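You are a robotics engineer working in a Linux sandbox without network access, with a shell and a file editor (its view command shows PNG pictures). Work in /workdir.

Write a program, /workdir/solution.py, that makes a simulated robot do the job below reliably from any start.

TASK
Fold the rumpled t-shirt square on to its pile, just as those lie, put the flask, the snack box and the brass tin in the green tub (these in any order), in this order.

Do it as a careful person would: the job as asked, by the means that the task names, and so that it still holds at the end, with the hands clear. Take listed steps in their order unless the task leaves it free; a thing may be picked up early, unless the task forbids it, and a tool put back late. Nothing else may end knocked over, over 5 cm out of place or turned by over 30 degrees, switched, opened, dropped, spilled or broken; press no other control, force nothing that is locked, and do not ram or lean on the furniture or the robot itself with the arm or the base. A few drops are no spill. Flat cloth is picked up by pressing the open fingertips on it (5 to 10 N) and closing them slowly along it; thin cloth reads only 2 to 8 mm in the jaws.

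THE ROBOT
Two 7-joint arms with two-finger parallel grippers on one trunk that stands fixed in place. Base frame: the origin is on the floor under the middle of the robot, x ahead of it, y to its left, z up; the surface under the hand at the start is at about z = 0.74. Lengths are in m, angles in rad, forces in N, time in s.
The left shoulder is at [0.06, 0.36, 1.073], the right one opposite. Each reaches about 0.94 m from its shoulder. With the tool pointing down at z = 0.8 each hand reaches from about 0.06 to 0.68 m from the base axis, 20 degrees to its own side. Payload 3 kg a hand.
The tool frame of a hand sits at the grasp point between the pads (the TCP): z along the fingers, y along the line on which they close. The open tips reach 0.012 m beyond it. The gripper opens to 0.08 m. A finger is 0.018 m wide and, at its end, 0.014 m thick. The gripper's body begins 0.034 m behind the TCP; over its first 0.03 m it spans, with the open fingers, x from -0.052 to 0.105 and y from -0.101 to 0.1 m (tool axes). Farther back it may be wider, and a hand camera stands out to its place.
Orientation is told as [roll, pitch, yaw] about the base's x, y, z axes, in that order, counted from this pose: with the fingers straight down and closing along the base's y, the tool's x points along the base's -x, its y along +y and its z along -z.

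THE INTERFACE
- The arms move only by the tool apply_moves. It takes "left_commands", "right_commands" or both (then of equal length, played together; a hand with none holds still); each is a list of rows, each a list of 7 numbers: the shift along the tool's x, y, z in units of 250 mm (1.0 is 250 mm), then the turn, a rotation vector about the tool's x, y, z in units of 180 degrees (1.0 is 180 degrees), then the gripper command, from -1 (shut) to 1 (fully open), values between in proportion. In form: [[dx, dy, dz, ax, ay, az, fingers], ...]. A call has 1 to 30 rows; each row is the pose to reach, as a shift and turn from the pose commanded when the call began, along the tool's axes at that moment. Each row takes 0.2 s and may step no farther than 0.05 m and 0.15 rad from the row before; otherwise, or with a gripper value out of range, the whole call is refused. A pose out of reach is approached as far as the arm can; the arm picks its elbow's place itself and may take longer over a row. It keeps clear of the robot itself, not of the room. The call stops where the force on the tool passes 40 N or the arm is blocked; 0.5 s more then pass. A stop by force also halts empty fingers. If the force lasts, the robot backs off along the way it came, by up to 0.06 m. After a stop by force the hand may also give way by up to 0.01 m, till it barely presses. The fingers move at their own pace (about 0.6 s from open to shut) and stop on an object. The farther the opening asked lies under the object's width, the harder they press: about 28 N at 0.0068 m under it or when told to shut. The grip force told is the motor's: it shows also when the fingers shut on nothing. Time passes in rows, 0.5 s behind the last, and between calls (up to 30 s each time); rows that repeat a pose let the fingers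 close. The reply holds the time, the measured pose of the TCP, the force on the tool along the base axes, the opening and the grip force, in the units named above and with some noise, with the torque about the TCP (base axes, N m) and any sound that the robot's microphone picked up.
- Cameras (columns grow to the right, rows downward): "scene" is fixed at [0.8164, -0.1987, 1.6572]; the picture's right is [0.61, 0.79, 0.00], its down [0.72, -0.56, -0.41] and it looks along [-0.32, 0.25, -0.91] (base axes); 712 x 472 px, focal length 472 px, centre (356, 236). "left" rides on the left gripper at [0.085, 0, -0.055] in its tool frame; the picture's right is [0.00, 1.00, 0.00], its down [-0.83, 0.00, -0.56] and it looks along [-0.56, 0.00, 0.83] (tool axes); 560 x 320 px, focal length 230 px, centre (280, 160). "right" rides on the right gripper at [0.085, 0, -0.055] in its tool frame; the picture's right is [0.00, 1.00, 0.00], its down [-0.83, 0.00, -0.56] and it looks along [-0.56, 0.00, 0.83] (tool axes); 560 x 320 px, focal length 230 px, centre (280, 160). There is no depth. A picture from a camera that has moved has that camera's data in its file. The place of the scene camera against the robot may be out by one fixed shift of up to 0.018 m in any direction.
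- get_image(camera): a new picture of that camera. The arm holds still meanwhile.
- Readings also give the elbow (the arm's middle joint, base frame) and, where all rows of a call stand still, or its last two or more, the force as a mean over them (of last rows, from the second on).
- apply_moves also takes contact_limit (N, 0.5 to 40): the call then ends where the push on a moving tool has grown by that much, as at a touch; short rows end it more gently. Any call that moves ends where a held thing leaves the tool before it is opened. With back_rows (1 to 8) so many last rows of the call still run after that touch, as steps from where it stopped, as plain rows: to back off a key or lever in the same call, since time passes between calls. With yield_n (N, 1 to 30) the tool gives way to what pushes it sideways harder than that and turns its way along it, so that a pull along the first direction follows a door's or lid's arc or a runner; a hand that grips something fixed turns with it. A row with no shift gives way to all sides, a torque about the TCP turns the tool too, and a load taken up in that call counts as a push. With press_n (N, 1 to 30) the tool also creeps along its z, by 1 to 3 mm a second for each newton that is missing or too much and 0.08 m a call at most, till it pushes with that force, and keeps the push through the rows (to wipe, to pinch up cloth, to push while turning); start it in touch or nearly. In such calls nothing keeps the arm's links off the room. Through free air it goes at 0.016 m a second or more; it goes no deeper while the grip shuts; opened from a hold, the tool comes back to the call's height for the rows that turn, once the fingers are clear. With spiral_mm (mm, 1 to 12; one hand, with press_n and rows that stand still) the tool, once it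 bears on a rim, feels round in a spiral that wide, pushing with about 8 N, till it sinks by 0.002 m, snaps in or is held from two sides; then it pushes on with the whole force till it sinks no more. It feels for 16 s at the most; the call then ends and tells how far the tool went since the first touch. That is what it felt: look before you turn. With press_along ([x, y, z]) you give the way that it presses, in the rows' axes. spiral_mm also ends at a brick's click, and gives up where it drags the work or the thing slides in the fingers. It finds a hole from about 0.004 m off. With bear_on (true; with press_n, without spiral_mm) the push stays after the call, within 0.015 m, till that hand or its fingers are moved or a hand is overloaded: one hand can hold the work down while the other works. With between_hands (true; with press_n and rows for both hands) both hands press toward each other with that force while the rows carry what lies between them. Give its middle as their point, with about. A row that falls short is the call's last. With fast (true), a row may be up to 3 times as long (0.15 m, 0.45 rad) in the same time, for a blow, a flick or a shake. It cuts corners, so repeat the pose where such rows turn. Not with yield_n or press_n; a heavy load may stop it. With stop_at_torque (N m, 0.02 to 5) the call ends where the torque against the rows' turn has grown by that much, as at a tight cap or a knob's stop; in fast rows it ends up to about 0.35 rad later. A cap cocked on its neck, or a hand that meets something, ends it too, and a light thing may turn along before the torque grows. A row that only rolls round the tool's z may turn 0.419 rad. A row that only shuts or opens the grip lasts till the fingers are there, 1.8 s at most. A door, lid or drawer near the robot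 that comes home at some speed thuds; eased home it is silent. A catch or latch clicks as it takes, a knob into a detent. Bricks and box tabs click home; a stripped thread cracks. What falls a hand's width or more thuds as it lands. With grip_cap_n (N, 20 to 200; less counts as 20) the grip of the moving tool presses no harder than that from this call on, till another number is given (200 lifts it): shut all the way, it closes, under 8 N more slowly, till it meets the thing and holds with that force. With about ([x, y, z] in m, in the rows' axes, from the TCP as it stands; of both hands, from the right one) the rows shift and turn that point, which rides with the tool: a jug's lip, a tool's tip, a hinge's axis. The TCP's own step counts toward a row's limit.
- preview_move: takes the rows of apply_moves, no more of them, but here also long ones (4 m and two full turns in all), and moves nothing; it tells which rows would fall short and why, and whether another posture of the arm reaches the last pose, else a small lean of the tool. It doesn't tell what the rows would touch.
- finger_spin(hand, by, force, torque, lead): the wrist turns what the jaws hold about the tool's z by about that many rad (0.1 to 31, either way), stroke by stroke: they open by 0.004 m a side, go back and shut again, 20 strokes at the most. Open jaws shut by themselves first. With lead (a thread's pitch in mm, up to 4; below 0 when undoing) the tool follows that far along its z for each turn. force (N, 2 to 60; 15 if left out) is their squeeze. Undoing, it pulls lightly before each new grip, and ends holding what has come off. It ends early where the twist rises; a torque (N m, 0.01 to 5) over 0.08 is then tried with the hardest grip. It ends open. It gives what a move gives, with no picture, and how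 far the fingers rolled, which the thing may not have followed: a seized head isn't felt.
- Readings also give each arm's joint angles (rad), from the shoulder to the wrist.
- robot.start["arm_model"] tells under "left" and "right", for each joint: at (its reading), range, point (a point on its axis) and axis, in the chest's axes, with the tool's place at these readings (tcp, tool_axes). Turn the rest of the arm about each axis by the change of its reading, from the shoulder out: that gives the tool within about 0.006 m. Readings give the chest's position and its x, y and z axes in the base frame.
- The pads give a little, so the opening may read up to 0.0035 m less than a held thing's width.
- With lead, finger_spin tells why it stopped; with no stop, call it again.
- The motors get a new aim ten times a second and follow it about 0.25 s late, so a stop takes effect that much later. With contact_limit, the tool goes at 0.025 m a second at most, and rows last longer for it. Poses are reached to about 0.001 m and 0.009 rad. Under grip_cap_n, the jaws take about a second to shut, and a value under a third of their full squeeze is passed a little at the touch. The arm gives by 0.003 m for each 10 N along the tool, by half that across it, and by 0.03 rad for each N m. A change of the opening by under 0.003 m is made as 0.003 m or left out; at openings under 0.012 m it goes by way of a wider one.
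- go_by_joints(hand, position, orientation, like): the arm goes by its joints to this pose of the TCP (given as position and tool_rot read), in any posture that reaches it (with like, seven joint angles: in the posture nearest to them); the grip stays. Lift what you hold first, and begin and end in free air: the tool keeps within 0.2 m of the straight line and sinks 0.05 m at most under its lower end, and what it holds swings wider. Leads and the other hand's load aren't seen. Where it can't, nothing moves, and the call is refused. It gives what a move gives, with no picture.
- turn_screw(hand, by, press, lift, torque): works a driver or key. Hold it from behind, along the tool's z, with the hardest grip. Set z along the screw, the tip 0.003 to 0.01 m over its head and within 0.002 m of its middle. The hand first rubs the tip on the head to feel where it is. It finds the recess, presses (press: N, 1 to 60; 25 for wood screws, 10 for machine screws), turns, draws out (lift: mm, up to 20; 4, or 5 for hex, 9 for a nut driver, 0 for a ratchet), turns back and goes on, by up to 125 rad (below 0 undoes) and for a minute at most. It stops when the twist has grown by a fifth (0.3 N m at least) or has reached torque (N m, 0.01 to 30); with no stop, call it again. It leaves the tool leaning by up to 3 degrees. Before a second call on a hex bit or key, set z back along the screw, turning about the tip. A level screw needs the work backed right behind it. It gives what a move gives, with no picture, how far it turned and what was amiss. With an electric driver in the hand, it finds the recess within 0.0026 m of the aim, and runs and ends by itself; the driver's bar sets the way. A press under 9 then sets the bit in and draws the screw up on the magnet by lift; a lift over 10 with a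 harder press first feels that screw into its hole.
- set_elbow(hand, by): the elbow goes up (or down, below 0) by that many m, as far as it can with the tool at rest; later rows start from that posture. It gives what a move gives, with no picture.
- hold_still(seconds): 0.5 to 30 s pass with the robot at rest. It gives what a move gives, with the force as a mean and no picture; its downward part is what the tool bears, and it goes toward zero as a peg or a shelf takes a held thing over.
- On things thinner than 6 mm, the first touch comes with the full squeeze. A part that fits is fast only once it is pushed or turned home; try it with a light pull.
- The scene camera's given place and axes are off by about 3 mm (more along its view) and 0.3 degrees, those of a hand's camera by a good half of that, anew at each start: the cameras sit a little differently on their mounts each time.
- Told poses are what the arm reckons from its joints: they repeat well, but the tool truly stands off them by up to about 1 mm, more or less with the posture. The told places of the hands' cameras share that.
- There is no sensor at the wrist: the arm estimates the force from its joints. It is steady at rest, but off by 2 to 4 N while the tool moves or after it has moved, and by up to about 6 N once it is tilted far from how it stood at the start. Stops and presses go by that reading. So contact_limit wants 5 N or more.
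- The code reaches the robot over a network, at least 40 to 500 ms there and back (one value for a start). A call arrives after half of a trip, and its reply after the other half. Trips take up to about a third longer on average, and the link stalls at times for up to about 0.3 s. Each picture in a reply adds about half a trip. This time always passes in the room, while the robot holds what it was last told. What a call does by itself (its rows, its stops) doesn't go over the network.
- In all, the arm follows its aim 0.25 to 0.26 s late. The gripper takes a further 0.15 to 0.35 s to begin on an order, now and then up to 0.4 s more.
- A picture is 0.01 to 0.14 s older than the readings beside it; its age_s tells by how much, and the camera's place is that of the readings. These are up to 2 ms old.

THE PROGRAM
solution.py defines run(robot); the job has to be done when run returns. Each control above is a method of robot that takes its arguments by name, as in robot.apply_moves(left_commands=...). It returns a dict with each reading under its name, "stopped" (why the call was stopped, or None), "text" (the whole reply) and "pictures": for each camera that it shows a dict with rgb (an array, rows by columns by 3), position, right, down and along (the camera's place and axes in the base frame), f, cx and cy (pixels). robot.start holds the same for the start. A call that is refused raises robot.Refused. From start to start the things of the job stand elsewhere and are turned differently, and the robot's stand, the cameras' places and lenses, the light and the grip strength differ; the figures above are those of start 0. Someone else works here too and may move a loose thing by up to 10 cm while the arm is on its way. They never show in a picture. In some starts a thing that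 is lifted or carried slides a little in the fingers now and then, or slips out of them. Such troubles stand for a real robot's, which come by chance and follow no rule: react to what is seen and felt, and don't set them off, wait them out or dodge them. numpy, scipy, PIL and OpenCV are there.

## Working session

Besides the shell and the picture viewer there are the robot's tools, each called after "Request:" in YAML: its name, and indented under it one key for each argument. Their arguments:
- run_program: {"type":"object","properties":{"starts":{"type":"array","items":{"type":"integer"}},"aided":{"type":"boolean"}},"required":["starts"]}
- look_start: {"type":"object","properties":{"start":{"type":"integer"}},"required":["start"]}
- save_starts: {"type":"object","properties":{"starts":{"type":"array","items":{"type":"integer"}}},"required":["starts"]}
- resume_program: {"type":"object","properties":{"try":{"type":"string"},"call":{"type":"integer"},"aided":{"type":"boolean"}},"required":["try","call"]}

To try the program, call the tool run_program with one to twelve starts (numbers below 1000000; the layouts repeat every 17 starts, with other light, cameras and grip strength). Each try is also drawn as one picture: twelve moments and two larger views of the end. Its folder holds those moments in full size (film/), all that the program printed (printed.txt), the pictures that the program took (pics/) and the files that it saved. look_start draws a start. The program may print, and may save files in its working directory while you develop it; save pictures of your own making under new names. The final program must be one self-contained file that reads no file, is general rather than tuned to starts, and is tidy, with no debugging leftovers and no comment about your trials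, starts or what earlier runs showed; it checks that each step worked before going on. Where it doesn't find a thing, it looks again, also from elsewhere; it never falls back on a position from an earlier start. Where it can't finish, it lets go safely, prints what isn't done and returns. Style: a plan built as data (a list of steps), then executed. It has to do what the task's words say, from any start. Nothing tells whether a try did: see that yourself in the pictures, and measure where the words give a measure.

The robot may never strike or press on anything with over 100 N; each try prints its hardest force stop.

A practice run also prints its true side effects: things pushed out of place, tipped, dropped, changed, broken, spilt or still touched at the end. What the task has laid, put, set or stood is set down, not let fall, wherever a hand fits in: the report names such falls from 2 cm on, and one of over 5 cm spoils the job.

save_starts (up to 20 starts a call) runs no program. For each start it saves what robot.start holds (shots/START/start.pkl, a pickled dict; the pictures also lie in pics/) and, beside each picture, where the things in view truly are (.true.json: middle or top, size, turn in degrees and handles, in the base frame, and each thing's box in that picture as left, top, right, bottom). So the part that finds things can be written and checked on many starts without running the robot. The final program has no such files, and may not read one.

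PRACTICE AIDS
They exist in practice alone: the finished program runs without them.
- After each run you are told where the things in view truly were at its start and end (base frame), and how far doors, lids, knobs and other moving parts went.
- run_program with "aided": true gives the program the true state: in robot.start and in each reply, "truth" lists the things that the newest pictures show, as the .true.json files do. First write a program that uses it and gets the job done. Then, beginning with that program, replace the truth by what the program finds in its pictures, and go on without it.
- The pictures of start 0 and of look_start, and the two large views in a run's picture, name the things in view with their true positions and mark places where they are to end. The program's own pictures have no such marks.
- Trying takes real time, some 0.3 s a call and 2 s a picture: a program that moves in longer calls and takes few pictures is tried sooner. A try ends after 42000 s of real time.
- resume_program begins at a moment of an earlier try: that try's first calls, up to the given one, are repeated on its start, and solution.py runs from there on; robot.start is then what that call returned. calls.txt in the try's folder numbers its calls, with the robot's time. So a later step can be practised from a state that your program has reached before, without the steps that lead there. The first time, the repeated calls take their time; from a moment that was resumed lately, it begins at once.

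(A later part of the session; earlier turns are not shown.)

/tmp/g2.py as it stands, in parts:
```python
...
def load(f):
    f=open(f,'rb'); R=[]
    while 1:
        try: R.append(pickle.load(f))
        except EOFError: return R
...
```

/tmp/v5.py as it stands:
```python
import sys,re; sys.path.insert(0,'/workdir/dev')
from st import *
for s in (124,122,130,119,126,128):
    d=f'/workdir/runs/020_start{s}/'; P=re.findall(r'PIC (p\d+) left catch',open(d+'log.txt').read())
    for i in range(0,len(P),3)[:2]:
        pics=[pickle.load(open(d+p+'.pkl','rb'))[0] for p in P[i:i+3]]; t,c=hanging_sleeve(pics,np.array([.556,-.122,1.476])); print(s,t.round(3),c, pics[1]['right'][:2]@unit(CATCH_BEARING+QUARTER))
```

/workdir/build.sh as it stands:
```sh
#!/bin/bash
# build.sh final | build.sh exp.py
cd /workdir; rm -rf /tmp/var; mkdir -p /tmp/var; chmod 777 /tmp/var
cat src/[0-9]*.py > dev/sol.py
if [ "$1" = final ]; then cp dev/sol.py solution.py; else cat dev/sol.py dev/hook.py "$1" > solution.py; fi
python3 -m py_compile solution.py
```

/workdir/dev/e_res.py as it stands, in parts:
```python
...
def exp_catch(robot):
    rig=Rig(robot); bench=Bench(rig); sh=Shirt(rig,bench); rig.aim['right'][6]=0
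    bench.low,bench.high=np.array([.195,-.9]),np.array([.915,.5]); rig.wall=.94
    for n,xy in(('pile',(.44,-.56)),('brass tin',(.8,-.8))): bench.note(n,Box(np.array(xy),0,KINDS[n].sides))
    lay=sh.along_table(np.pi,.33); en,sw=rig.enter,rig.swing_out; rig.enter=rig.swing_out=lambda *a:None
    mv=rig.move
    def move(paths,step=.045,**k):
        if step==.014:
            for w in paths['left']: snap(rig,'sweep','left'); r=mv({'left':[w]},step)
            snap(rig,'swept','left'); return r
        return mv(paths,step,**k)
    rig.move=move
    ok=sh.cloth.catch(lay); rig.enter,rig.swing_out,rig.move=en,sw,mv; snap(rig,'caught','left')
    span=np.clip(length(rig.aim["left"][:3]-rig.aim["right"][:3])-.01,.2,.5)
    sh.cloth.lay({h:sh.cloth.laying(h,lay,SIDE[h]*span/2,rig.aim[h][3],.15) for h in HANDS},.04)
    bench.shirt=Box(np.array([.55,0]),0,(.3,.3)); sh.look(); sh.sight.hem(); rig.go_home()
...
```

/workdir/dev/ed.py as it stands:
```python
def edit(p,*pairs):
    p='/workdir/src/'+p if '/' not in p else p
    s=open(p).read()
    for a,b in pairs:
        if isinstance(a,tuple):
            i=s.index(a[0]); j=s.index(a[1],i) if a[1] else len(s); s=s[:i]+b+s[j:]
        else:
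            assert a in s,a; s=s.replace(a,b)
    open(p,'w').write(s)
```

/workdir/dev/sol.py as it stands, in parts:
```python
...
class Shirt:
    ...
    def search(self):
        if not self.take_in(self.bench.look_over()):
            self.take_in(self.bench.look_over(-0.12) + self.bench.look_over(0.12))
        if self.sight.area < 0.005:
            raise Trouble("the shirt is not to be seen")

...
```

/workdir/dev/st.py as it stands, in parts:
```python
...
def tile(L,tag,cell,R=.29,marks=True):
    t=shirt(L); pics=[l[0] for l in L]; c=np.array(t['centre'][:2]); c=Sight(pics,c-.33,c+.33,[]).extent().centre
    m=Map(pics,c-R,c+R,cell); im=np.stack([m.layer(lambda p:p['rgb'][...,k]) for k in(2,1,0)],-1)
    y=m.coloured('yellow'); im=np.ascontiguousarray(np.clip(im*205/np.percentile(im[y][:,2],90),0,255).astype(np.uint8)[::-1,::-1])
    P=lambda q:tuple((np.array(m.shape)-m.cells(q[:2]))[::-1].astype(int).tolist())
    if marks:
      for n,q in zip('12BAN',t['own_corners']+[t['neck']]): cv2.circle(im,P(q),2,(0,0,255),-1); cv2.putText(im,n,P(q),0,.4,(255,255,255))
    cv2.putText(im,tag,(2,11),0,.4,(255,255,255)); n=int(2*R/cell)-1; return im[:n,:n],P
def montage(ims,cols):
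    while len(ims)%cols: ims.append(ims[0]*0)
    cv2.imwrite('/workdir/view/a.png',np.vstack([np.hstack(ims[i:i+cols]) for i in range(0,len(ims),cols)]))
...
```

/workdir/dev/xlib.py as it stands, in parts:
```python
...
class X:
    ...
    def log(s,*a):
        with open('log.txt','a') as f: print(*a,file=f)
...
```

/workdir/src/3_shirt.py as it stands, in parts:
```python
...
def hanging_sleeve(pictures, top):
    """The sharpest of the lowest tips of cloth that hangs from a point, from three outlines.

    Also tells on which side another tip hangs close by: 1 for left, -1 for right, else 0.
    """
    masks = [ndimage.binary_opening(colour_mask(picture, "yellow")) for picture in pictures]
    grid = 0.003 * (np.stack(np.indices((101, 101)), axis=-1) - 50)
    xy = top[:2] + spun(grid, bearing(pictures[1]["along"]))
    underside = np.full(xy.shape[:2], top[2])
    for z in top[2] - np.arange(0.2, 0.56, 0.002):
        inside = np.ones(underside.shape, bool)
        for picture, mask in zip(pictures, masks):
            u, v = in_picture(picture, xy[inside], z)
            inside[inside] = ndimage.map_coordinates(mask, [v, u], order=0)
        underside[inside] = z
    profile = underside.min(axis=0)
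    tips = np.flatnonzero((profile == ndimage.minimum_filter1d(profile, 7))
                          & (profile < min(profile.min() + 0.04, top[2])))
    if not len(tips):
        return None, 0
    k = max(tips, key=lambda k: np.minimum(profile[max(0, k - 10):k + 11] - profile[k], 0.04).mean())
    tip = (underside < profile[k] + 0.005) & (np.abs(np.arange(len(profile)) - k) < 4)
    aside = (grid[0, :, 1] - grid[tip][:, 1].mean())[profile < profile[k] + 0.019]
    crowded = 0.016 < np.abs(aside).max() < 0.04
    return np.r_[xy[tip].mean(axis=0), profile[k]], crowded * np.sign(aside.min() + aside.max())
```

```bash
cd /workdir; python3 - <<'E'
import sys; sys.path.insert(0,'dev')
from ed import edit
edit('src/3_shirt.py',
("""    aside = (grid[0, :, 1] - grid[tip][:, 1].mean())[profile < profile[k] + 0.019]
    crowded = 0.016 < np.abs(aside).max() < 0.04
    return np.r_[xy[tip].mean(axis=0), profile[k]], crowded * np.sign(aside.min() + aside.max())""",
"""    aside = grid[0, :, 1] - grid[tip][:, 1].mean()
    crowded = np.abs(aside[profile < profile[k] + 0.03]).max() < 0.045
    return np.r_[xy[tip].mean(axis=0), profile[k]], crowded * np.sign(aside[profile < profile[k] + 0.019].mean())"""))
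E
sed -i "s/(('pile',(.44,-.56)),('brass tin',(.8,-.8)))/(('pile',(.44,-.707)),('brass tin',(.64,-.85)))/" dev/e_res.py
./build.sh dev/e_res.py; python3 /tmp/v5.py
```

```text
124 [ 0.561 -0.091  1.034] -0.0 1.0000089541875443
122 [ 0.563 -0.084  1.028] -0.0 0.9999076983143249
130 [ 0.543 -0.086  1.028] -0.0 0.9999434047029894
119 [ 0.546 -0.082  1.03 ] -0.0 1.0000354228692223
126 [ 0.543 -0.094  1.026] -1.0 1.0000512478379924
126 [ 0.528 -0.067  1.034] -1.0 1.0000616103497162
128 [ 0.541 -0.103  1.028] -1.0 0.9999715605917736
128 [ 0.56  -0.149  1.05 ] -1.0 0.9999281421365882
```

Request:
resume_program:
  try: "020_start124"
  call: 153
  aided: true

```text
start 124: the program ran to its end; ended at 675 s after 146 calls; force stops 0; side effects: none; picture: runs/021_start124/film.png
truly, at the start (base frame, m): yellow t-shirt middle [0.497, -0.245, 0.766], its own corners (two of the hem, then the upper outer ends) [[0.515, -0.251, 0.741], [0.479, -0.194, 0.741], [0.456, -0.159, 0.745], [0.565, -0.317, 0.741]], the middle of its top edge [0.493, -0.13, 0.741], 24% lying open; flask middle [0.333, 0.144, 0.807], turned 19.0 degrees; school basket top [0.487, 0.232, 0.745], turned 4.0 degrees; snack box middle [0.389, -0.044, 0.758], turned -123.0 degrees; brass tin middle [0.733, -0.047, 0.762], turned -88.0 degrees; green tub middle [0.487, 0.232, 0.765], turned 4.0 degrees; folded yellow t-shirt middle [0.491, -0.555, 0.771], turned -89.0 degrees; folded yellow t-shirt middle [0.49, -0.563, 0.75], turned -91.0 degrees
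truly, at the end (base frame, m): yellow t-shirt middle [0.436, -0.556, 0.791], its own corners (two of the hem, then the upper outer ends) [[0.32, -0.606, 0.746], [0.339, -0.539, 0.741], [0.489, -0.486, 0.787], [0.516, -0.585, 0.788]], the middle of its top edge [0.594, -0.566, 0.786], 31% lying open; flask middle [0.763, -0.675, 0.807], turned 18.0 degrees; school basket top [0.789, -0.432, 0.745], turned 90.0 degrees; snack box middle [0.658, 0.434, 0.758], turned -123.0 degrees; brass tin middle [0.82, 0.42, 0.762], turned -94.0 degrees; folded yellow t-shirt middle [0.488, -0.553, 0.771], turned -94.0 degrees; folded yellow t-shirt middle [0.49, -0.554, 0.75], turned -91.0 degrees; green tub middle [0.789, -0.432, 0.765], turned 90.0 degrees
```

Request:
resume_program:
  try: "020_start126"
  call: 122
  aided: true

```text
start 126: the program ran to its end; ended at 330 s after 26 calls; force stops 0; side effects: none; picture: runs/022_start126/film.png
truly, at the start (base frame, m): yellow t-shirt middle [0.443, -0.406, 0.766], its own corners (two of the hem, then the upper outer ends) [[0.461, -0.411, 0.741], [0.422, -0.357, 0.741], [0.397, -0.323, 0.745], [0.515, -0.474, 0.741]], the middle of its top edge [0.432, -0.292, 0.741], 24% lying open; flask middle [0.398, 0.18, 0.807], turned 69.0 degrees; school basket top [0.431, 0.002, 0.745], turned 168.0 degrees; snack box middle [0.313, -0.227, 0.758], turned -90.0 degrees; brass tin middle [0.65, -0.012, 0.762], turned 97.0 degrees; green tub middle [0.431, 0.002, 0.765], turned 168.0 degrees; folded yellow t-shirt middle [0.441, -0.705, 0.771], turned -89.0 degrees; folded yellow t-shirt middle [0.44, -0.713, 0.75], turned -91.0 degrees
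truly, at the end (base frame, m): yellow t-shirt middle [0.482, -0.055, 0.747], its own corners (two of the hem, then the upper outer ends) [[0.638, -0.242, 0.742], [0.703, 0.054, 0.752], [0.383, 0.201, 0.748], [0.393, -0.229, 0.748]], the middle of its top edge [0.479, -0.022, 0.746], 71% lying open; flask middle [0.714, -0.7, 0.807], turned 69.0 degrees; school basket top [0.744, -0.447, 0.745], turned 90.0 degrees; snack box middle [0.307, -0.985, 0.758], turned -90.0 degrees; brass tin middle [0.64, -0.851, 0.762], turned 98.0 degrees; green tub middle [0.744, -0.447, 0.765], turned 90.0 degrees
```

```bash
cd /workdir; cut -c1-200 runs/022_start126/log.txt; echo; grep -v "go_home\|take_posture\|choice\|swing_out" runs/021_start124/log.txt | cut -c1-330 | sed -n '/double True/,$p'
```

```text
1 t=286.3/15 catch<g 1 |l 0.607 0.091 1.106 F-0 -4 -1.4 w80.0 g0
2 PIC p001 left catch<g<exp_catch
3 t=288.7/60 catch<g 6 |l 0.500 0.087 1.106 F1 -4 -0.8 w80.0 g0
4 PIC p002 left catch<g<exp_catch
5 t=291.0/99 catch<g 6 |l 0.407 0.034 1.106 F0 -4 -1.3 w80.0 g0
6 PIC p003 left catch<g<exp_catch
  # lowest [0.543, -0.095, 1.027] -1.0
7 t=294.8/146 catch<g 12 |l 0.542 -0.086 0.986 F-2 -3 -1.3 w42.0 g0
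8 PIC p004 left snap<catch<g
## sweep (0.532 -0.200 1.203) (0.512 -0.083 1.036) (0.539 -0.084 1.029) (0.549 -0.118 1.456) (0.597 -0.108 1.238) 1.48
9 t=296.7/167 catch<g 4 |l 0.544 -0.096 1.028 F-2 -4 -2.3 w42.0 g0
10 PIC p005 left snap<catch<g
## sweep (0.533 -0.200 1.204) (0.512 -0.082 1.036) (0.539 -0.083 1.029) (0.549 -0.118 1.456) (0.597 -0.108 1.238) 1.48
11 t=298.4/188 catch<g 3 |l 0.578 -0.086 1.030 F-2 -4 -1.7 w42.0 g0
12 PIC p006 left snap<catch<g
## sweep (0.530 -0.198 1.203) (0.519 -0.077 1.036) (0.558 -0.076 1.030) (0.549 -0.118 1.456) (0.597 -0.108 1.238) 1.48
13 t=299.9/204 catch<g 2 |l 0.581 -0.085 1.044 F-2 -6 -1.2 w42.0 g0
14 PIC p007 left snap<catch<g
## swept (0.533 -0.200 1.204) (0.513 -0.081 1.037) (0.559 -0.083 1.040) (0.549 -0.118 1.456) (0.598 -0.107 1.238) 1.48
15 t=302.1/236 catch<g 1 |l 0.581 -0.086 1.044 F-3 -6 -1.4 w2.5 g31
  # catch True
16 PIC p008 left snap<exp_catch<_run_code
## caught (0.532 -0.198 1.203) (0.517 -0.080 1.036) (0.572 -0.076 1.042) (0.549 -0.118 1.456) (0.599 -0.108 1.238) 1.48
17 t=309.4/440 lay<g 30 |l 0.537 0.193 0.857 F-2 -1 -0.6 w2.5 g31 |r 0.537 -0.233 0.859 F2 2 0.1 w4.4 g31
18 t=311.2/491 lay<g 5 |l 0.410 0.192 0.765 F1 1 2.1 w2.5 g31 |r 0.410 -0.231 0.765 F3 2 0.7 w4.4 g31
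19 t=316.9/653 lay<g 1 |l 0.409 0.192 0.765 F1 0 0.6 w19.5 g0 |r 0.411 -0.231 0.764 F2 1 0.4 w20.4 g0
20 t=318.8/697 lay<g 5 |l 0.371 0.190 0.823 F-1 0 -0.5 w19.5 g0 |r 0.372 -0.230 0.825 F0 1 -0.8 w20.4 g0
21 t=320.9/702 lay<g 6 |l 0.515 0.363 0.953 F-0 -1 -1.2 w19.5 g0 |r 0.539 -0.385 0.953 F1 2 -0.5 w20.4 g0
  # lay True
  choice 0.0 {'right': [0.0, -0.43, 0.0]}
22 t=322.3/705 go_home<begin 3 |l 0.500 0.340 1.028 F2 0 -1.6 w19.5 g0 |r 0.501 -0.339 1.030 F2 1 0.4 w20.4 g0
23 t=323.8/708 take_posture<enter J |r 0.500 -0.340 1.030 F1 1 -0.1 w20.4 g0
24 t=326.6/713 enter<begin 10 |r 0.604 0.000 1.089 F1 -1 1.8 w80.0 g0
25 PIC p009 right look_down<look<_l
## look down=False (0.638 -0.242 0.742) (0.703 0.054 0.752) (0.383 0.201 0.748) (0.393 -0.229 0.748) (0.479 -0.022 0.746) 0.776
  # hem [[0.643, -0.234], [0.701, 0.052]]
26 t=329.8/720 go_home<exp_catch 10 |r 0.500 -0.340 1.030 F2 3 -0.1 w80.0 g0

  # double True
57 t=474.9/590 enter<begin 10 |r 0.475 0.054 1.090 F-2 1 -0.6 w79.8 g0
58 PIC p015 right look_down<look<_l
62 t=485.9/611 enter<begin 11 |r 0.335 0.053 1.155 F-4 -0 0.2 w79.8 g0
63 PIC p016 right look_down<look<_l
64 t=489.1/618 look_down<look 7 |r 0.615 0.053 1.156 F-4 -0 -0.5 w79.8 g0
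65 PIC p017 right look_down<look<_l
## look down=True (0.667 0.042 0.744) (0.377 0.019 0.742) (0.352 0.116 0.741) (0.712 0.126 0.741) (0.532 0.009 0.744) 0.773
  # fit ('DBL', [0.533, 0.019], np.float64(1.61), np.float64(0.945), 'area 0.077')
68 t=498.4/635 enter<begin 10 |r 0.478 0.049 0.958 F-4 -0 0.2 w79.8 g0
69 PIC p018 right look_down<face_up<spread_and_double
  # collar 0.068 [0.536, 0.015]
72 t=507.7/654 enter<begin 7 |r 0.434 -0.554 1.057 F-4 1 -1.0 w79.8 g0
73 PIC p019 right look_down<see<g
  # see ('pile', [0.491, -0.557], np.float64(0.03))
76 t=520.6/678 enter<begin 12 |r 0.490 -0.687 0.834 F-2 0 1.2 w79.8 g0
77 t=524.2/684 slide_pile<fetch_pile 2 |r 0.491 -0.687 0.762 F-1 2 1.3 w79.8 g0
78 t=526.5/689 slide_pile<fetch_pile 7 |r 0.491 -0.642 0.763 F-2 -0 0.0 w79.8 g0
79 t=531.6/706 slide_pile<fetch_pile 21 |r 0.490 -0.235 0.763 F-1 1 0.8 w79.8 g0
80 t=532.9/708 slide_pile<fetch_pile 3 |r 0.490 -0.260 0.833 F-0 1 -0.8 w79.8 g0
83 t=537.9/717 enter<begin 5 |r 0.491 -0.184 1.056 F-2 1 1.2 w79.8 g0
84 PIC p020 right look_down<see<g
  # see ('pile', [0.478, -0.13], np.float64(0.1))
88 t=549.5/737 enter<begin 7 |l 0.594 0.111 1.094 F-2 2 0.2 w80.0 g0
89 PIC p021 left look_down<look<_l
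92 t=561.6/759 enter<begin 9 |l 0.345 0.111 1.155 F-1 -0 0.7 w80.0 g0
93 PIC p022 left look_down<look<_l
94 t=564.0/764 look_down<look 7 |l 0.625 0.112 1.155 F-2 -1 -0.4 w80.0 g0
95 PIC p023 left look_down<look<_l
## look down=True (0.667 0.042 0.744) (0.377 0.019 0.742) (0.352 0.116 0.741) (0.712 0.126 0.741) (0.532 0.009 0.744) 0.773
  # fit ('DBL', [0.536, 0.017], np.float64(1.63), np.float64(0.95), 'area 0.076')
98 t=570.5/778 enter<begin 8 |l 0.480 0.047 0.958 F-0 -0 1.2 w80.0 g0
99 PIC p024 left look_down<face_up<fold_onto_pile
  # collar 0.061 [0.536, 0.017]
103 t=587.8/817 enter<begin 14 |l 0.617 0.213 0.827 F-2 0 1.4 w29.6 g0 |r 0.627 0.060 0.830 F-2 2 1.2 w30.2 g0
  # preview every row is in reach
105 t=589.8/837 pinch<g 5 |l 0.617 0.213 0.758 F-0 -0 3.3 w29.4 g0 |r 0.627 0.060 0.760 F-1 3 3.0 w30.2 g0
106 t=590.8/854 pinch<g 1 |l 0.617 0.213 0.757 F-2 0 6.2 w29.4 g0 |r 0.627 0.060 0.759 F-1 3 5.3 w30.2 g0
107 t=596.5/969 pinch<g 1 |l 0.617 0.213 0.757 F-1 1 6.3 w2.6 g9 |r 0.628 0.059 0.759 F-1 2 5.6 w3.7 g10
  # pinch True
108 t=602.6/1074 lift<l 27 |l 0.367 -0.024 1.156 F-1 1 0.0 w2.4 g8 |r 0.526 -0.006 1.157 F-0 2 -0.2 w3.5 g10
109 PIC p025 scene snap<l<handle
## lifted (0.327 -0.013 0.924) (0.315 -0.083 0.827) (0.460 -0.038 0.817) (0.481 0.023 1.024) (0.565 -0.019 1.053) 1.159
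110 t=612.1/1248 lay<g 30 |l 0.379 -0.144 0.886 F-1 -0 1.1 w2.4 g9 |r 0.539 -0.127 0.886 F-1 -0 0.6 w3.5 g10
111 t=613.7/1290 lay<g 4 |l 0.371 -0.058 0.824 F-3 -1 0.9 w2.4 g8 |r 0.530 -0.041 0.823 F-2 0 0.5 w3.5 g10
112 t=615.0/1318 lay<g 1 |l 0.371 -0.058 0.823 F-3 -1 0.5 w20.3 g0 |r 0.530 -0.041 0.823 F-1 -0 0.1 w20.5 g0
113 t=617.0/1334 lay<g 6 |l 0.367 -0.018 0.883 F-2 -1 -0.1 w20.3 g0 |r 0.526 -0.001 0.883 F-1 1 -0.6 w20.5 g0
114 t=620.4/1341 lay<g 7 |l 0.436 0.130 1.006 F-2 -1 0.8 w20.3 g0 |r 0.508 -0.244 1.006 F-3 -0 1.1 w20.5 g0
  # lay True
117 t=629.5/1359 enter<begin 6 |r 0.423 -0.130 1.034 F-3 0 0.3 w79.5 g0
118 PIC p026 right look_down<exp_end<_run_code
## T {'name': 'yellow t-shirt', 'centre': [0.429, -0.142, 0.791], 'corners': [[0.586, -0.188, 0.79], [0.553, -0.035, 0.796], [0.297, -0.12, 0.742], [0.289, -0.218, 0.773]], 'top_z': 0.828, 'own_corners': [[0.323, -0.213, 0.747], [0.329, -0.145, 0.741], [0.469, -0.064, 0.787], [0.512, -0.157, 0.788]], 'lies_open': 0.31, 'neck': [
## T {'name': 'folded yellow t-shirt', 'centre': [0.478, -0.13, 0.771], 'size': [0.189, 0.229, 0.021], 'yaw': -85.0, 'tilt': 0, 'foot_top_z': [0.761, 0.782]}
## T {'name': 'folded yellow t-shirt', 'centre': [0.482, -0.13, 0.75], 'size': [0.189, 0.229, 0.021], 'yaw': -87.0, 'tilt': 0, 'foot_top_z': [0.738, 0.762]}
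121 PIC p027 scene snap<exp_end<_run_code
## folded (0.323 -0.213 0.747) (0.329 -0.145 0.741) (0.469 -0.064 0.787) (0.512 -0.157 0.788) (0.585 -0.126 0.786) 0.828
## CHECKPOINT
123 t=640.5/1386 enter<begin 12 |r 0.474 0.001 0.834 F-2 -1 1.4 w79.5 g0
124 t=644.1/1394 exp_end<_run_code 2 |r 0.474 0.001 0.763 F-1 -1 1.1 w79.5 g0
125 PIC p028 right snap<exp_end<_run_code
## down (0.323 -0.213 0.747) (0.329 -0.145 0.741) (0.469 -0.064 0.787) (0.512 -0.157 0.788) (0.585 -0.126 0.786) 0.828
126 t=646.6/1435 exp_end<_run_code 7 |r 0.476 -0.044 0.764 F-3 3 3.8 w79.5 g0
127 PIC p029 right snap<exp_end<_run_code
## touch (0.317 -0.219 0.747) (0.327 -0.150 0.741) (0.470 -0.078 0.787) (0.509 -0.173 0.788) (0.583 -0.145 0.786) 0.828
128 t=649.0/1490 exp_end<_run_code 6 |r 0.477 -0.111 0.765 F-3 4 5.4 w79.7 g0
129 PIC p030 right snap<exp_end<_run_code
## push (0.318 -0.283 0.747) (0.329 -0.215 0.741) (0.473 -0.145 0.787) (0.511 -0.241 0.788) (0.586 -0.214 0.786) 0.828
130 t=651.3/1550 exp_end<_run_code 6 |r 0.480 -0.179 0.766 F-1 2 5.7 w79.5 g0
131 PIC p031 right snap<exp_end<_run_code
## push (0.318 -0.348 0.747) (0.332 -0.280 0.741) (0.477 -0.213 0.787) (0.513 -0.310 0.788) (0.588 -0.285 0.786) 0.828
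132 t=653.6/1600 exp_end<_run_code 6 |r 0.481 -0.247 0.765 F-2 3 6.1 w79.5 g0
133 PIC p032 right snap<exp_end<_run_code
## push (0.319 -0.411 0.747) (0.334 -0.344 0.741) (0.480 -0.281 0.787) (0.514 -0.379 0.788) (0.590 -0.355 0.786) 0.827
134 t=655.9/1660 exp_end<_run_code 6 |r 0.483 -0.316 0.765 F-1 3 6.0 w79.5 g0
135 PIC p033 right snap<exp_end<_run_code
## push (0.319 -0.476 0.746) (0.336 -0.409 0.741) (0.483 -0.349 0.787) (0.515 -0.447 0.788) (0.591 -0.425 0.786) 0.828
136 t=658.2/1714 exp_end<_run_code 6 |r 0.486 -0.383 0.765 F-1 4 6.6 w79.7 g1
137 PIC p034 right snap<exp_end<_run_code
## push (0.321 -0.541 0.746) (0.338 -0.474 0.741) (0.487 -0.417 0.787) (0.517 -0.516 0.788) (0.594 -0.495 0.786) 0.828
138 t=660.5/1756 exp_end<_run_code 6 |r 0.487 -0.451 0.764 F-2 2 3.7 w79.5 g0
139 PIC p035 right snap<exp_end<_run_code
## push (0.320 -0.606 0.746) (0.339 -0.539 0.741) (0.489 -0.486 0.787) (0.516 -0.585 0.788) (0.594 -0.566 0.786) 0.827
140 t=662.2/1770 exp_end<_run_code 3 |r 0.486 -0.427 0.834 F-1 -0 0.3 w79.5 g0
143 t=671.1/1786 enter<begin 6 |r 0.541 -0.556 1.035 F0 0 1.0 w79.5 g0
144 PIC p036 right look_down<exp_end<_run_code
## T {'name': 'yellow t-shirt', 'centre': [0.436, -0.556, 0.791], 'corners': [[0.577, -0.471, 0.796], [0.312, -0.509, 0.742], [0.285, -0.605, 0.77], [0.585, -0.627, 0.79]], 'top_z': 0.827, 'own_corners': [[0.32, -0.606, 0.746], [0.339, -0.539, 0.741], [0.489, -0.486, 0.787], [0.516, -0.585, 0.788]], 'lies_open': 0.31, 'neck': [0
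## T {'name': 'folded yellow t-shirt', 'centre': [0.488, -0.553, 0.771], 'size': [0.189, 0.229, 0.021], 'yaw': -94.0, 'tilt': 0, 'foot_top_z': [0.761, 0.782]}
## T {'name': 'folded yellow t-shirt', 'centre': [0.49, -0.554, 0.75], 'size': [0.189, 0.229, 0.021], 'yaw': -91.0, 'tilt': 0, 'foot_top_z': [0.738, 0.762]}
```

```bash
cd /workdir; python3 - <<'E'
import pickle,numpy as np,cv2
from PIL import Image
L=lambda p:pickle.load(open(f'runs/021_start124/p{p:03d}.pkl','rb'))[0]['rgb']
z=lambda a,x0,y0,x1,y1:cv2.resize(a[y0:y1,x0:x1],(640,480),interpolation=cv2.INTER_CUBIC)
Image.fromarray(np.vstack([np.hstack([z(L(24),100,0,420,240),z(L(25),160,0,480,240)]),np.hstack([z(L(26),140,20,420,230),z(L(27),160,60,400,240)])])).save('view/a.png')
E
ls runs/021_start124/film
```

```text
00_0s.png
01_28s.png
02_62s.png
03_90s.png
04_118s.png
05_170s.png
06_220s.png
07_308s.png
08_382s.png
09_479s.png
10_633s.png
11_675s.png
```

View /workdir/view/a.png

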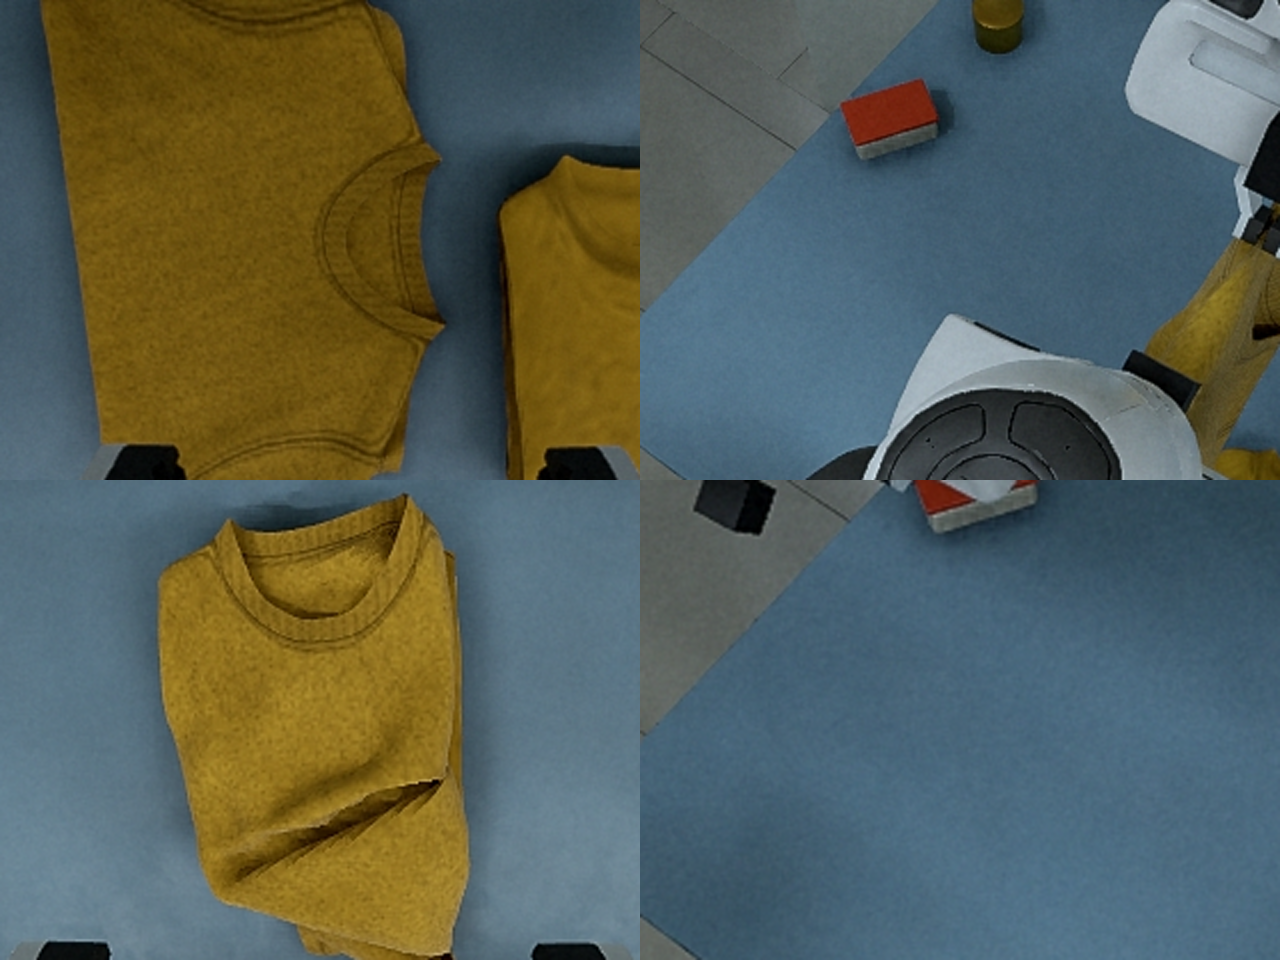

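```bash
cd /workdir; for s in 124 122 130 119; do echo == $s; sed -n '/STEP fold the shirt/,/STEP put the pile/p' runs/020_start$s/log.txt | grep "## look\|pinch<" | cut -c1-170 | sed -n '1p;$p'; python3 - <<E
import pickle,re
l=open('runs/020_start$s/log.txt').read(); p=re.search(r'PIC (p\d+)',l[l.index('STEP put the pile back'):])[1]
t=[x for x in pickle.load(open('runs/020_start$s/'+p+'.pkl','rb'))[1] if 'shirt' in x['name']]
print([(x['centre'],x.get('own_corners'),x.get('neck'),x.get('top_z')) for x in t])
E
done; for r in 014_start56 015_start56 010_start56 009_start56; do echo == $r; grep -i "pinch" runs/$r/log.txt | cut -c1-150 | head -24; done; grep -n "def pinch" -A16 dev/xlib.py
```

```text
== 124
## look down=True (0.690 0.080 0.745) (0.382 0.052 0.748) (0.345 0.107 0.741) (0.706 0.114 0.741) (0.533 0.000 0.742) 0.773
233 t=552.5/3566 pinch<g 1 |l 0.622 0.217 0.757 F-1 1 5.7 w2.4 g14 |r 0.629 0.058 0.757 F-2 1 5.9 w4.0 g10
[([0.432, -0.465, 0.789], [[0.297, -0.517, 0.742], [0.339, -0.48, 0.741], [0.496, -0.389, 0.784], [0.508, -0.47, 0.806]], [0.596, -0.47, 0.783], 0.828), ([0.486, -0.458, 0.75], None, None, None)]
== 122
## look down=True (0.644 0.089 0.742) (0.364 0.055 0.742) (0.352 0.109 0.741) (0.694 0.092 0.741) (0.510 0.002 0.742) 0.766
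234 t=620.0/3755 pinch<g 1 |l 0.600 0.216 0.757 F0 -4 4.5 w5.3 g25 |r 0.602 0.056 0.758 F1 0 6.5 w3.7 g24
[([0.48, -0.469, 0.792], [[0.461, -0.531, 0.79], [0.401, -0.434, 0.744], [0.521, -0.395, 0.783], [0.541, -0.496, 0.794]], [0.625, -0.474, 0.783], 0.826), ([0.53, -0.46, 0.75], None, None, None)]
== 130
## look down=True (0.649 0.091 0.741) (0.379 0.042 0.742) (0.338 0.084 0.686) (0.700 0.122 0.753) (0.530 0.003 0.742) 0.779
234 t=581.1/3676 pinch<g 1 |l 0.628 0.220 0.756 F-0 2 5.8 w3.1 g36 |r 0.631 0.059 0.758 F0 -1 9.3 w4.2 g11
[([0.529, -0.359, 0.796], [[0.448, -0.413, 0.785], [0.467, -0.292, 0.779], [0.571, -0.269, 0.782], [0.589, -0.361, 0.8]], [0.68, -0.371, 0.784], 0.828), ([0.577, -0.354, 0.75], None, None, None)]
== 119
## look down=True (0.747 0.065 0.745) (0.444 0.058 0.729) (0.428 0.092 0.650) (0.760 0.121 0.743) (0.591 0.007 0.742) 0.773
258 t=588.6/3592 pinch<g 1 |l 0.679 0.220 0.757 F-1 -0 5.1 w2.7 g6 |r 0.684 0.067 0.758 F1 -0 4.8 w3.7 g9
[([0.52, -0.611, 0.782], [[0.41, -0.546, 0.644], [0.45, -0.491, 0.744], [0.636, -0.606, 0.782], [0.568, -0.676, 0.804]], [0.649, -0.712, 0.783], 0.83), ([0.56, -0.641, 0.75], None, None, None)]
== 014_start56
108 t=295.8/424 _shot_play<pinch 5 |l 0.356 -0.021 0.757 F-1 1 11.2 w30.3 g0 |r 0.687 -0.039 0.755 F-1 0 3.1 w30.3 g0
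109 t=296.6/437 pinch<handle 1 |l 0.355 -0.022 0.757 F0 1 10.0 w30.3 g0 |r 0.687 -0.038 0.755 F-2 -0 6.0 w30.3 g0
110 t=302.3/530 pinch<handle 1 |l 0.356 -0.023 0.758 F-1 0 10.3 w3.7 g38 |r 0.687 -0.038 0.755 F-0 -0 5.8 w3.7 g8
181 t=439.5/1043 _shot_play<pinch 5 |l 0.711 0.073 0.762 F2 0 -0.1 w30.3 g0 |r 0.548 0.076 0.762 F-1 0 0.4 w30.6 g0 !! ['stops so far: 1, the hardest 
182 t=440.3/1052 pinch<handle 1 |l 0.711 0.073 0.759 F1 0 -0.2 w30.3 g0 |r 0.547 0.076 0.759 F-1 0 1.2 w30.6 g0 !! ['stops so far: 1, the hardest at 4
183 t=441.1/1060 pinch<handle 1 |l 0.711 0.073 0.758 F0 0 2.7 w30.3 g0 |r 0.548 0.076 0.757 F-0 0 2.2 w30.6 g0 !! ['stops so far: 1, the hardest at 40
184 t=441.9/1069 pinch<handle 1 |l 0.711 0.073 0.757 F0 1 4.2 w30.3 g0 |r 0.548 0.076 0.756 F-1 -0 4.8 w30.3 g0 !! ['stops so far: 1, the hardest at 4
185 t=442.8/1078 pinch<handle 1 |l 0.711 0.073 0.757 F-0 -0 5.0 w30.3 g0 |r 0.548 0.076 0.756 F-1 -1 6.6 w30.3 g0 !! ['stops so far: 1, the hardest at
186 t=448.4/1141 pinch<handle 1 |l 0.712 0.073 0.757 F-1 1 5.6 w2.7 g4 |r 0.548 0.076 0.756 F-1 2 5.0 w4.8 g12 !! ['stops so far: 1, the hardest at 40
== 015_start56
172 t=449.2/909 pinch<handle 5 |l 0.353 -0.018 0.758 F-1 2 13.2 w29.6 g0 |r 0.675 -0.017 0.755 F-2 0 3.5 w29.6 g0
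173 t=450.0/924 pinch<handle 1 |l 0.352 -0.018 0.758 F0 0 6.3 w29.2 g0 |r 0.675 -0.017 0.755 F-2 -1 4.2 w29.9 g0
174 t=450.9/935 pinch<handle 1 |l 0.352 -0.018 0.758 F0 0 6.5 w29.2 g0 |r 0.676 -0.017 0.754 F-3 -1 7.7 w29.9 g0
175 t=457.5/1050 pinch<handle 6 |l 0.352 -0.018 0.759 F-1 -0 5.1 w2.7 g10 |r 0.676 -0.016 0.754 F-2 -1 7.6 w3.1 g7
233 t=584.1/1536 pinch<handle 5 |l 0.554 0.083 0.759 F0 -0 0.7 w29.9 g0 |r 0.555 -0.015 0.759 F-2 -1 2.8 w30.3 g0
234 t=584.9/1549 pinch<handle 1 |l 0.554 0.082 0.759 F0 0 3.1 w29.9 g0 |r 0.555 -0.015 0.758 F-2 -0 4.8 w30.3 g0
235 t=585.8/1560 pinch<handle 1 |l 0.554 0.082 0.758 F-0 0 5.8 w29.9 g0 |r 0.555 -0.015 0.757 F-2 -1 6.5 w30.3 g0
236 t=592.4/1675 pinch<handle 6 |l 0.554 0.083 0.758 F2 1 5.1 w2.7 g5 |r 0.555 -0.015 0.757 F-1 -1 5.5 w3.4 g6
== 010_start56
== 009_start56
99:def pinch2(x,spec,z=.755,g=0.):
100-    '''spec: hand -> (xy,R)'''
101-    x.go('over',**{h:[([*q,.85],Q,g),([*q,.775],None),([*q,z],None)] for h,(q,Q) in spec.items()})
102-    x.grip({h:[-1] for h in spec})
103-def release(x,hs,g=-.3,up=.06):
104-    x.grip({h:[g] for h in hs},'open')
105-def look(x,tag,xy=(.52,-.15),h=.45):
106-    L=x.cmd['left'][0]; Rr=x.cmd['right'][0]
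107-    x.go('away',left=[([L[0],L[1],max(L[2],.86)],None),([.5,.3,1.08],down(0))],right=[([Rr[0],Rr[1],max(Rr[2],.86)],None),(*x.lookpose(xy,h),1)])
108-    return x.pic('right',tag)
109-def lay2(x,span,L,x0,x1,yaw,yc=-.15,lean=.25):
110-    d=np.sign(x1-x0)
111-    def both(px,z): return {h:[([a,yc+s*span/2,b],down(yaw*-s,lean,-s*HP)) for a,b in zip(px,z)] for h,s in SG.items()}
112-    x.go('stretch',**both([x0],[.76+L]))
113-    x.go('lay',**both([x0+d*.03,x1-d*.08,x1],[.70+L,.79,.765]))
114-    release(x,SG)
115-
```

```bash
cd /workdir; python3 - <<'E'
import sys; sys.path.insert(0,'/workdir/dev')
from st import *
ims=[]
for run,p in (('021_start124',(21,)),('021_start124',(15,)),('020_start124',(31,)),('020_start122',(31,)),('020_start130',(31,)),('021_start124',(9,))):
    L=[pickle.load(open(f'/workdir/runs/{run}/p{q:03d}.pkl','rb')) for q in p]
    ims.append(tile(L,run+str(p),.001,.23)[0])
montage(ims,3)
E
grep "## look\|# fit" runs/021_start124/log.txt
```

```text
## look down=False (0.807 -0.180 0.742) (0.811 0.130 0.742) (0.512 0.138 0.741) (0.516 -0.193 0.741) (0.398 -0.025 0.742) 0.772
  # fit ('FLAT', [0.402, -0.027], np.float64(0.01), np.float64(0.986), 'area 0.137')
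## look down=True (0.667 0.042 0.744) (0.377 0.019 0.742) (0.352 0.116 0.741) (0.712 0.126 0.741) (0.532 0.009 0.744) 0.773
  # fit ('DBL', [0.533, 0.019], np.float64(1.61), np.float64(0.945), 'area 0.077')
## look down=True (0.667 0.042 0.744) (0.377 0.019 0.742) (0.352 0.116 0.741) (0.712 0.126 0.741) (0.532 0.009 0.744) 0.773
  # fit ('DBL', [0.536, 0.017], np.float64(1.63), np.float64(0.95), 'area 0.076')
```

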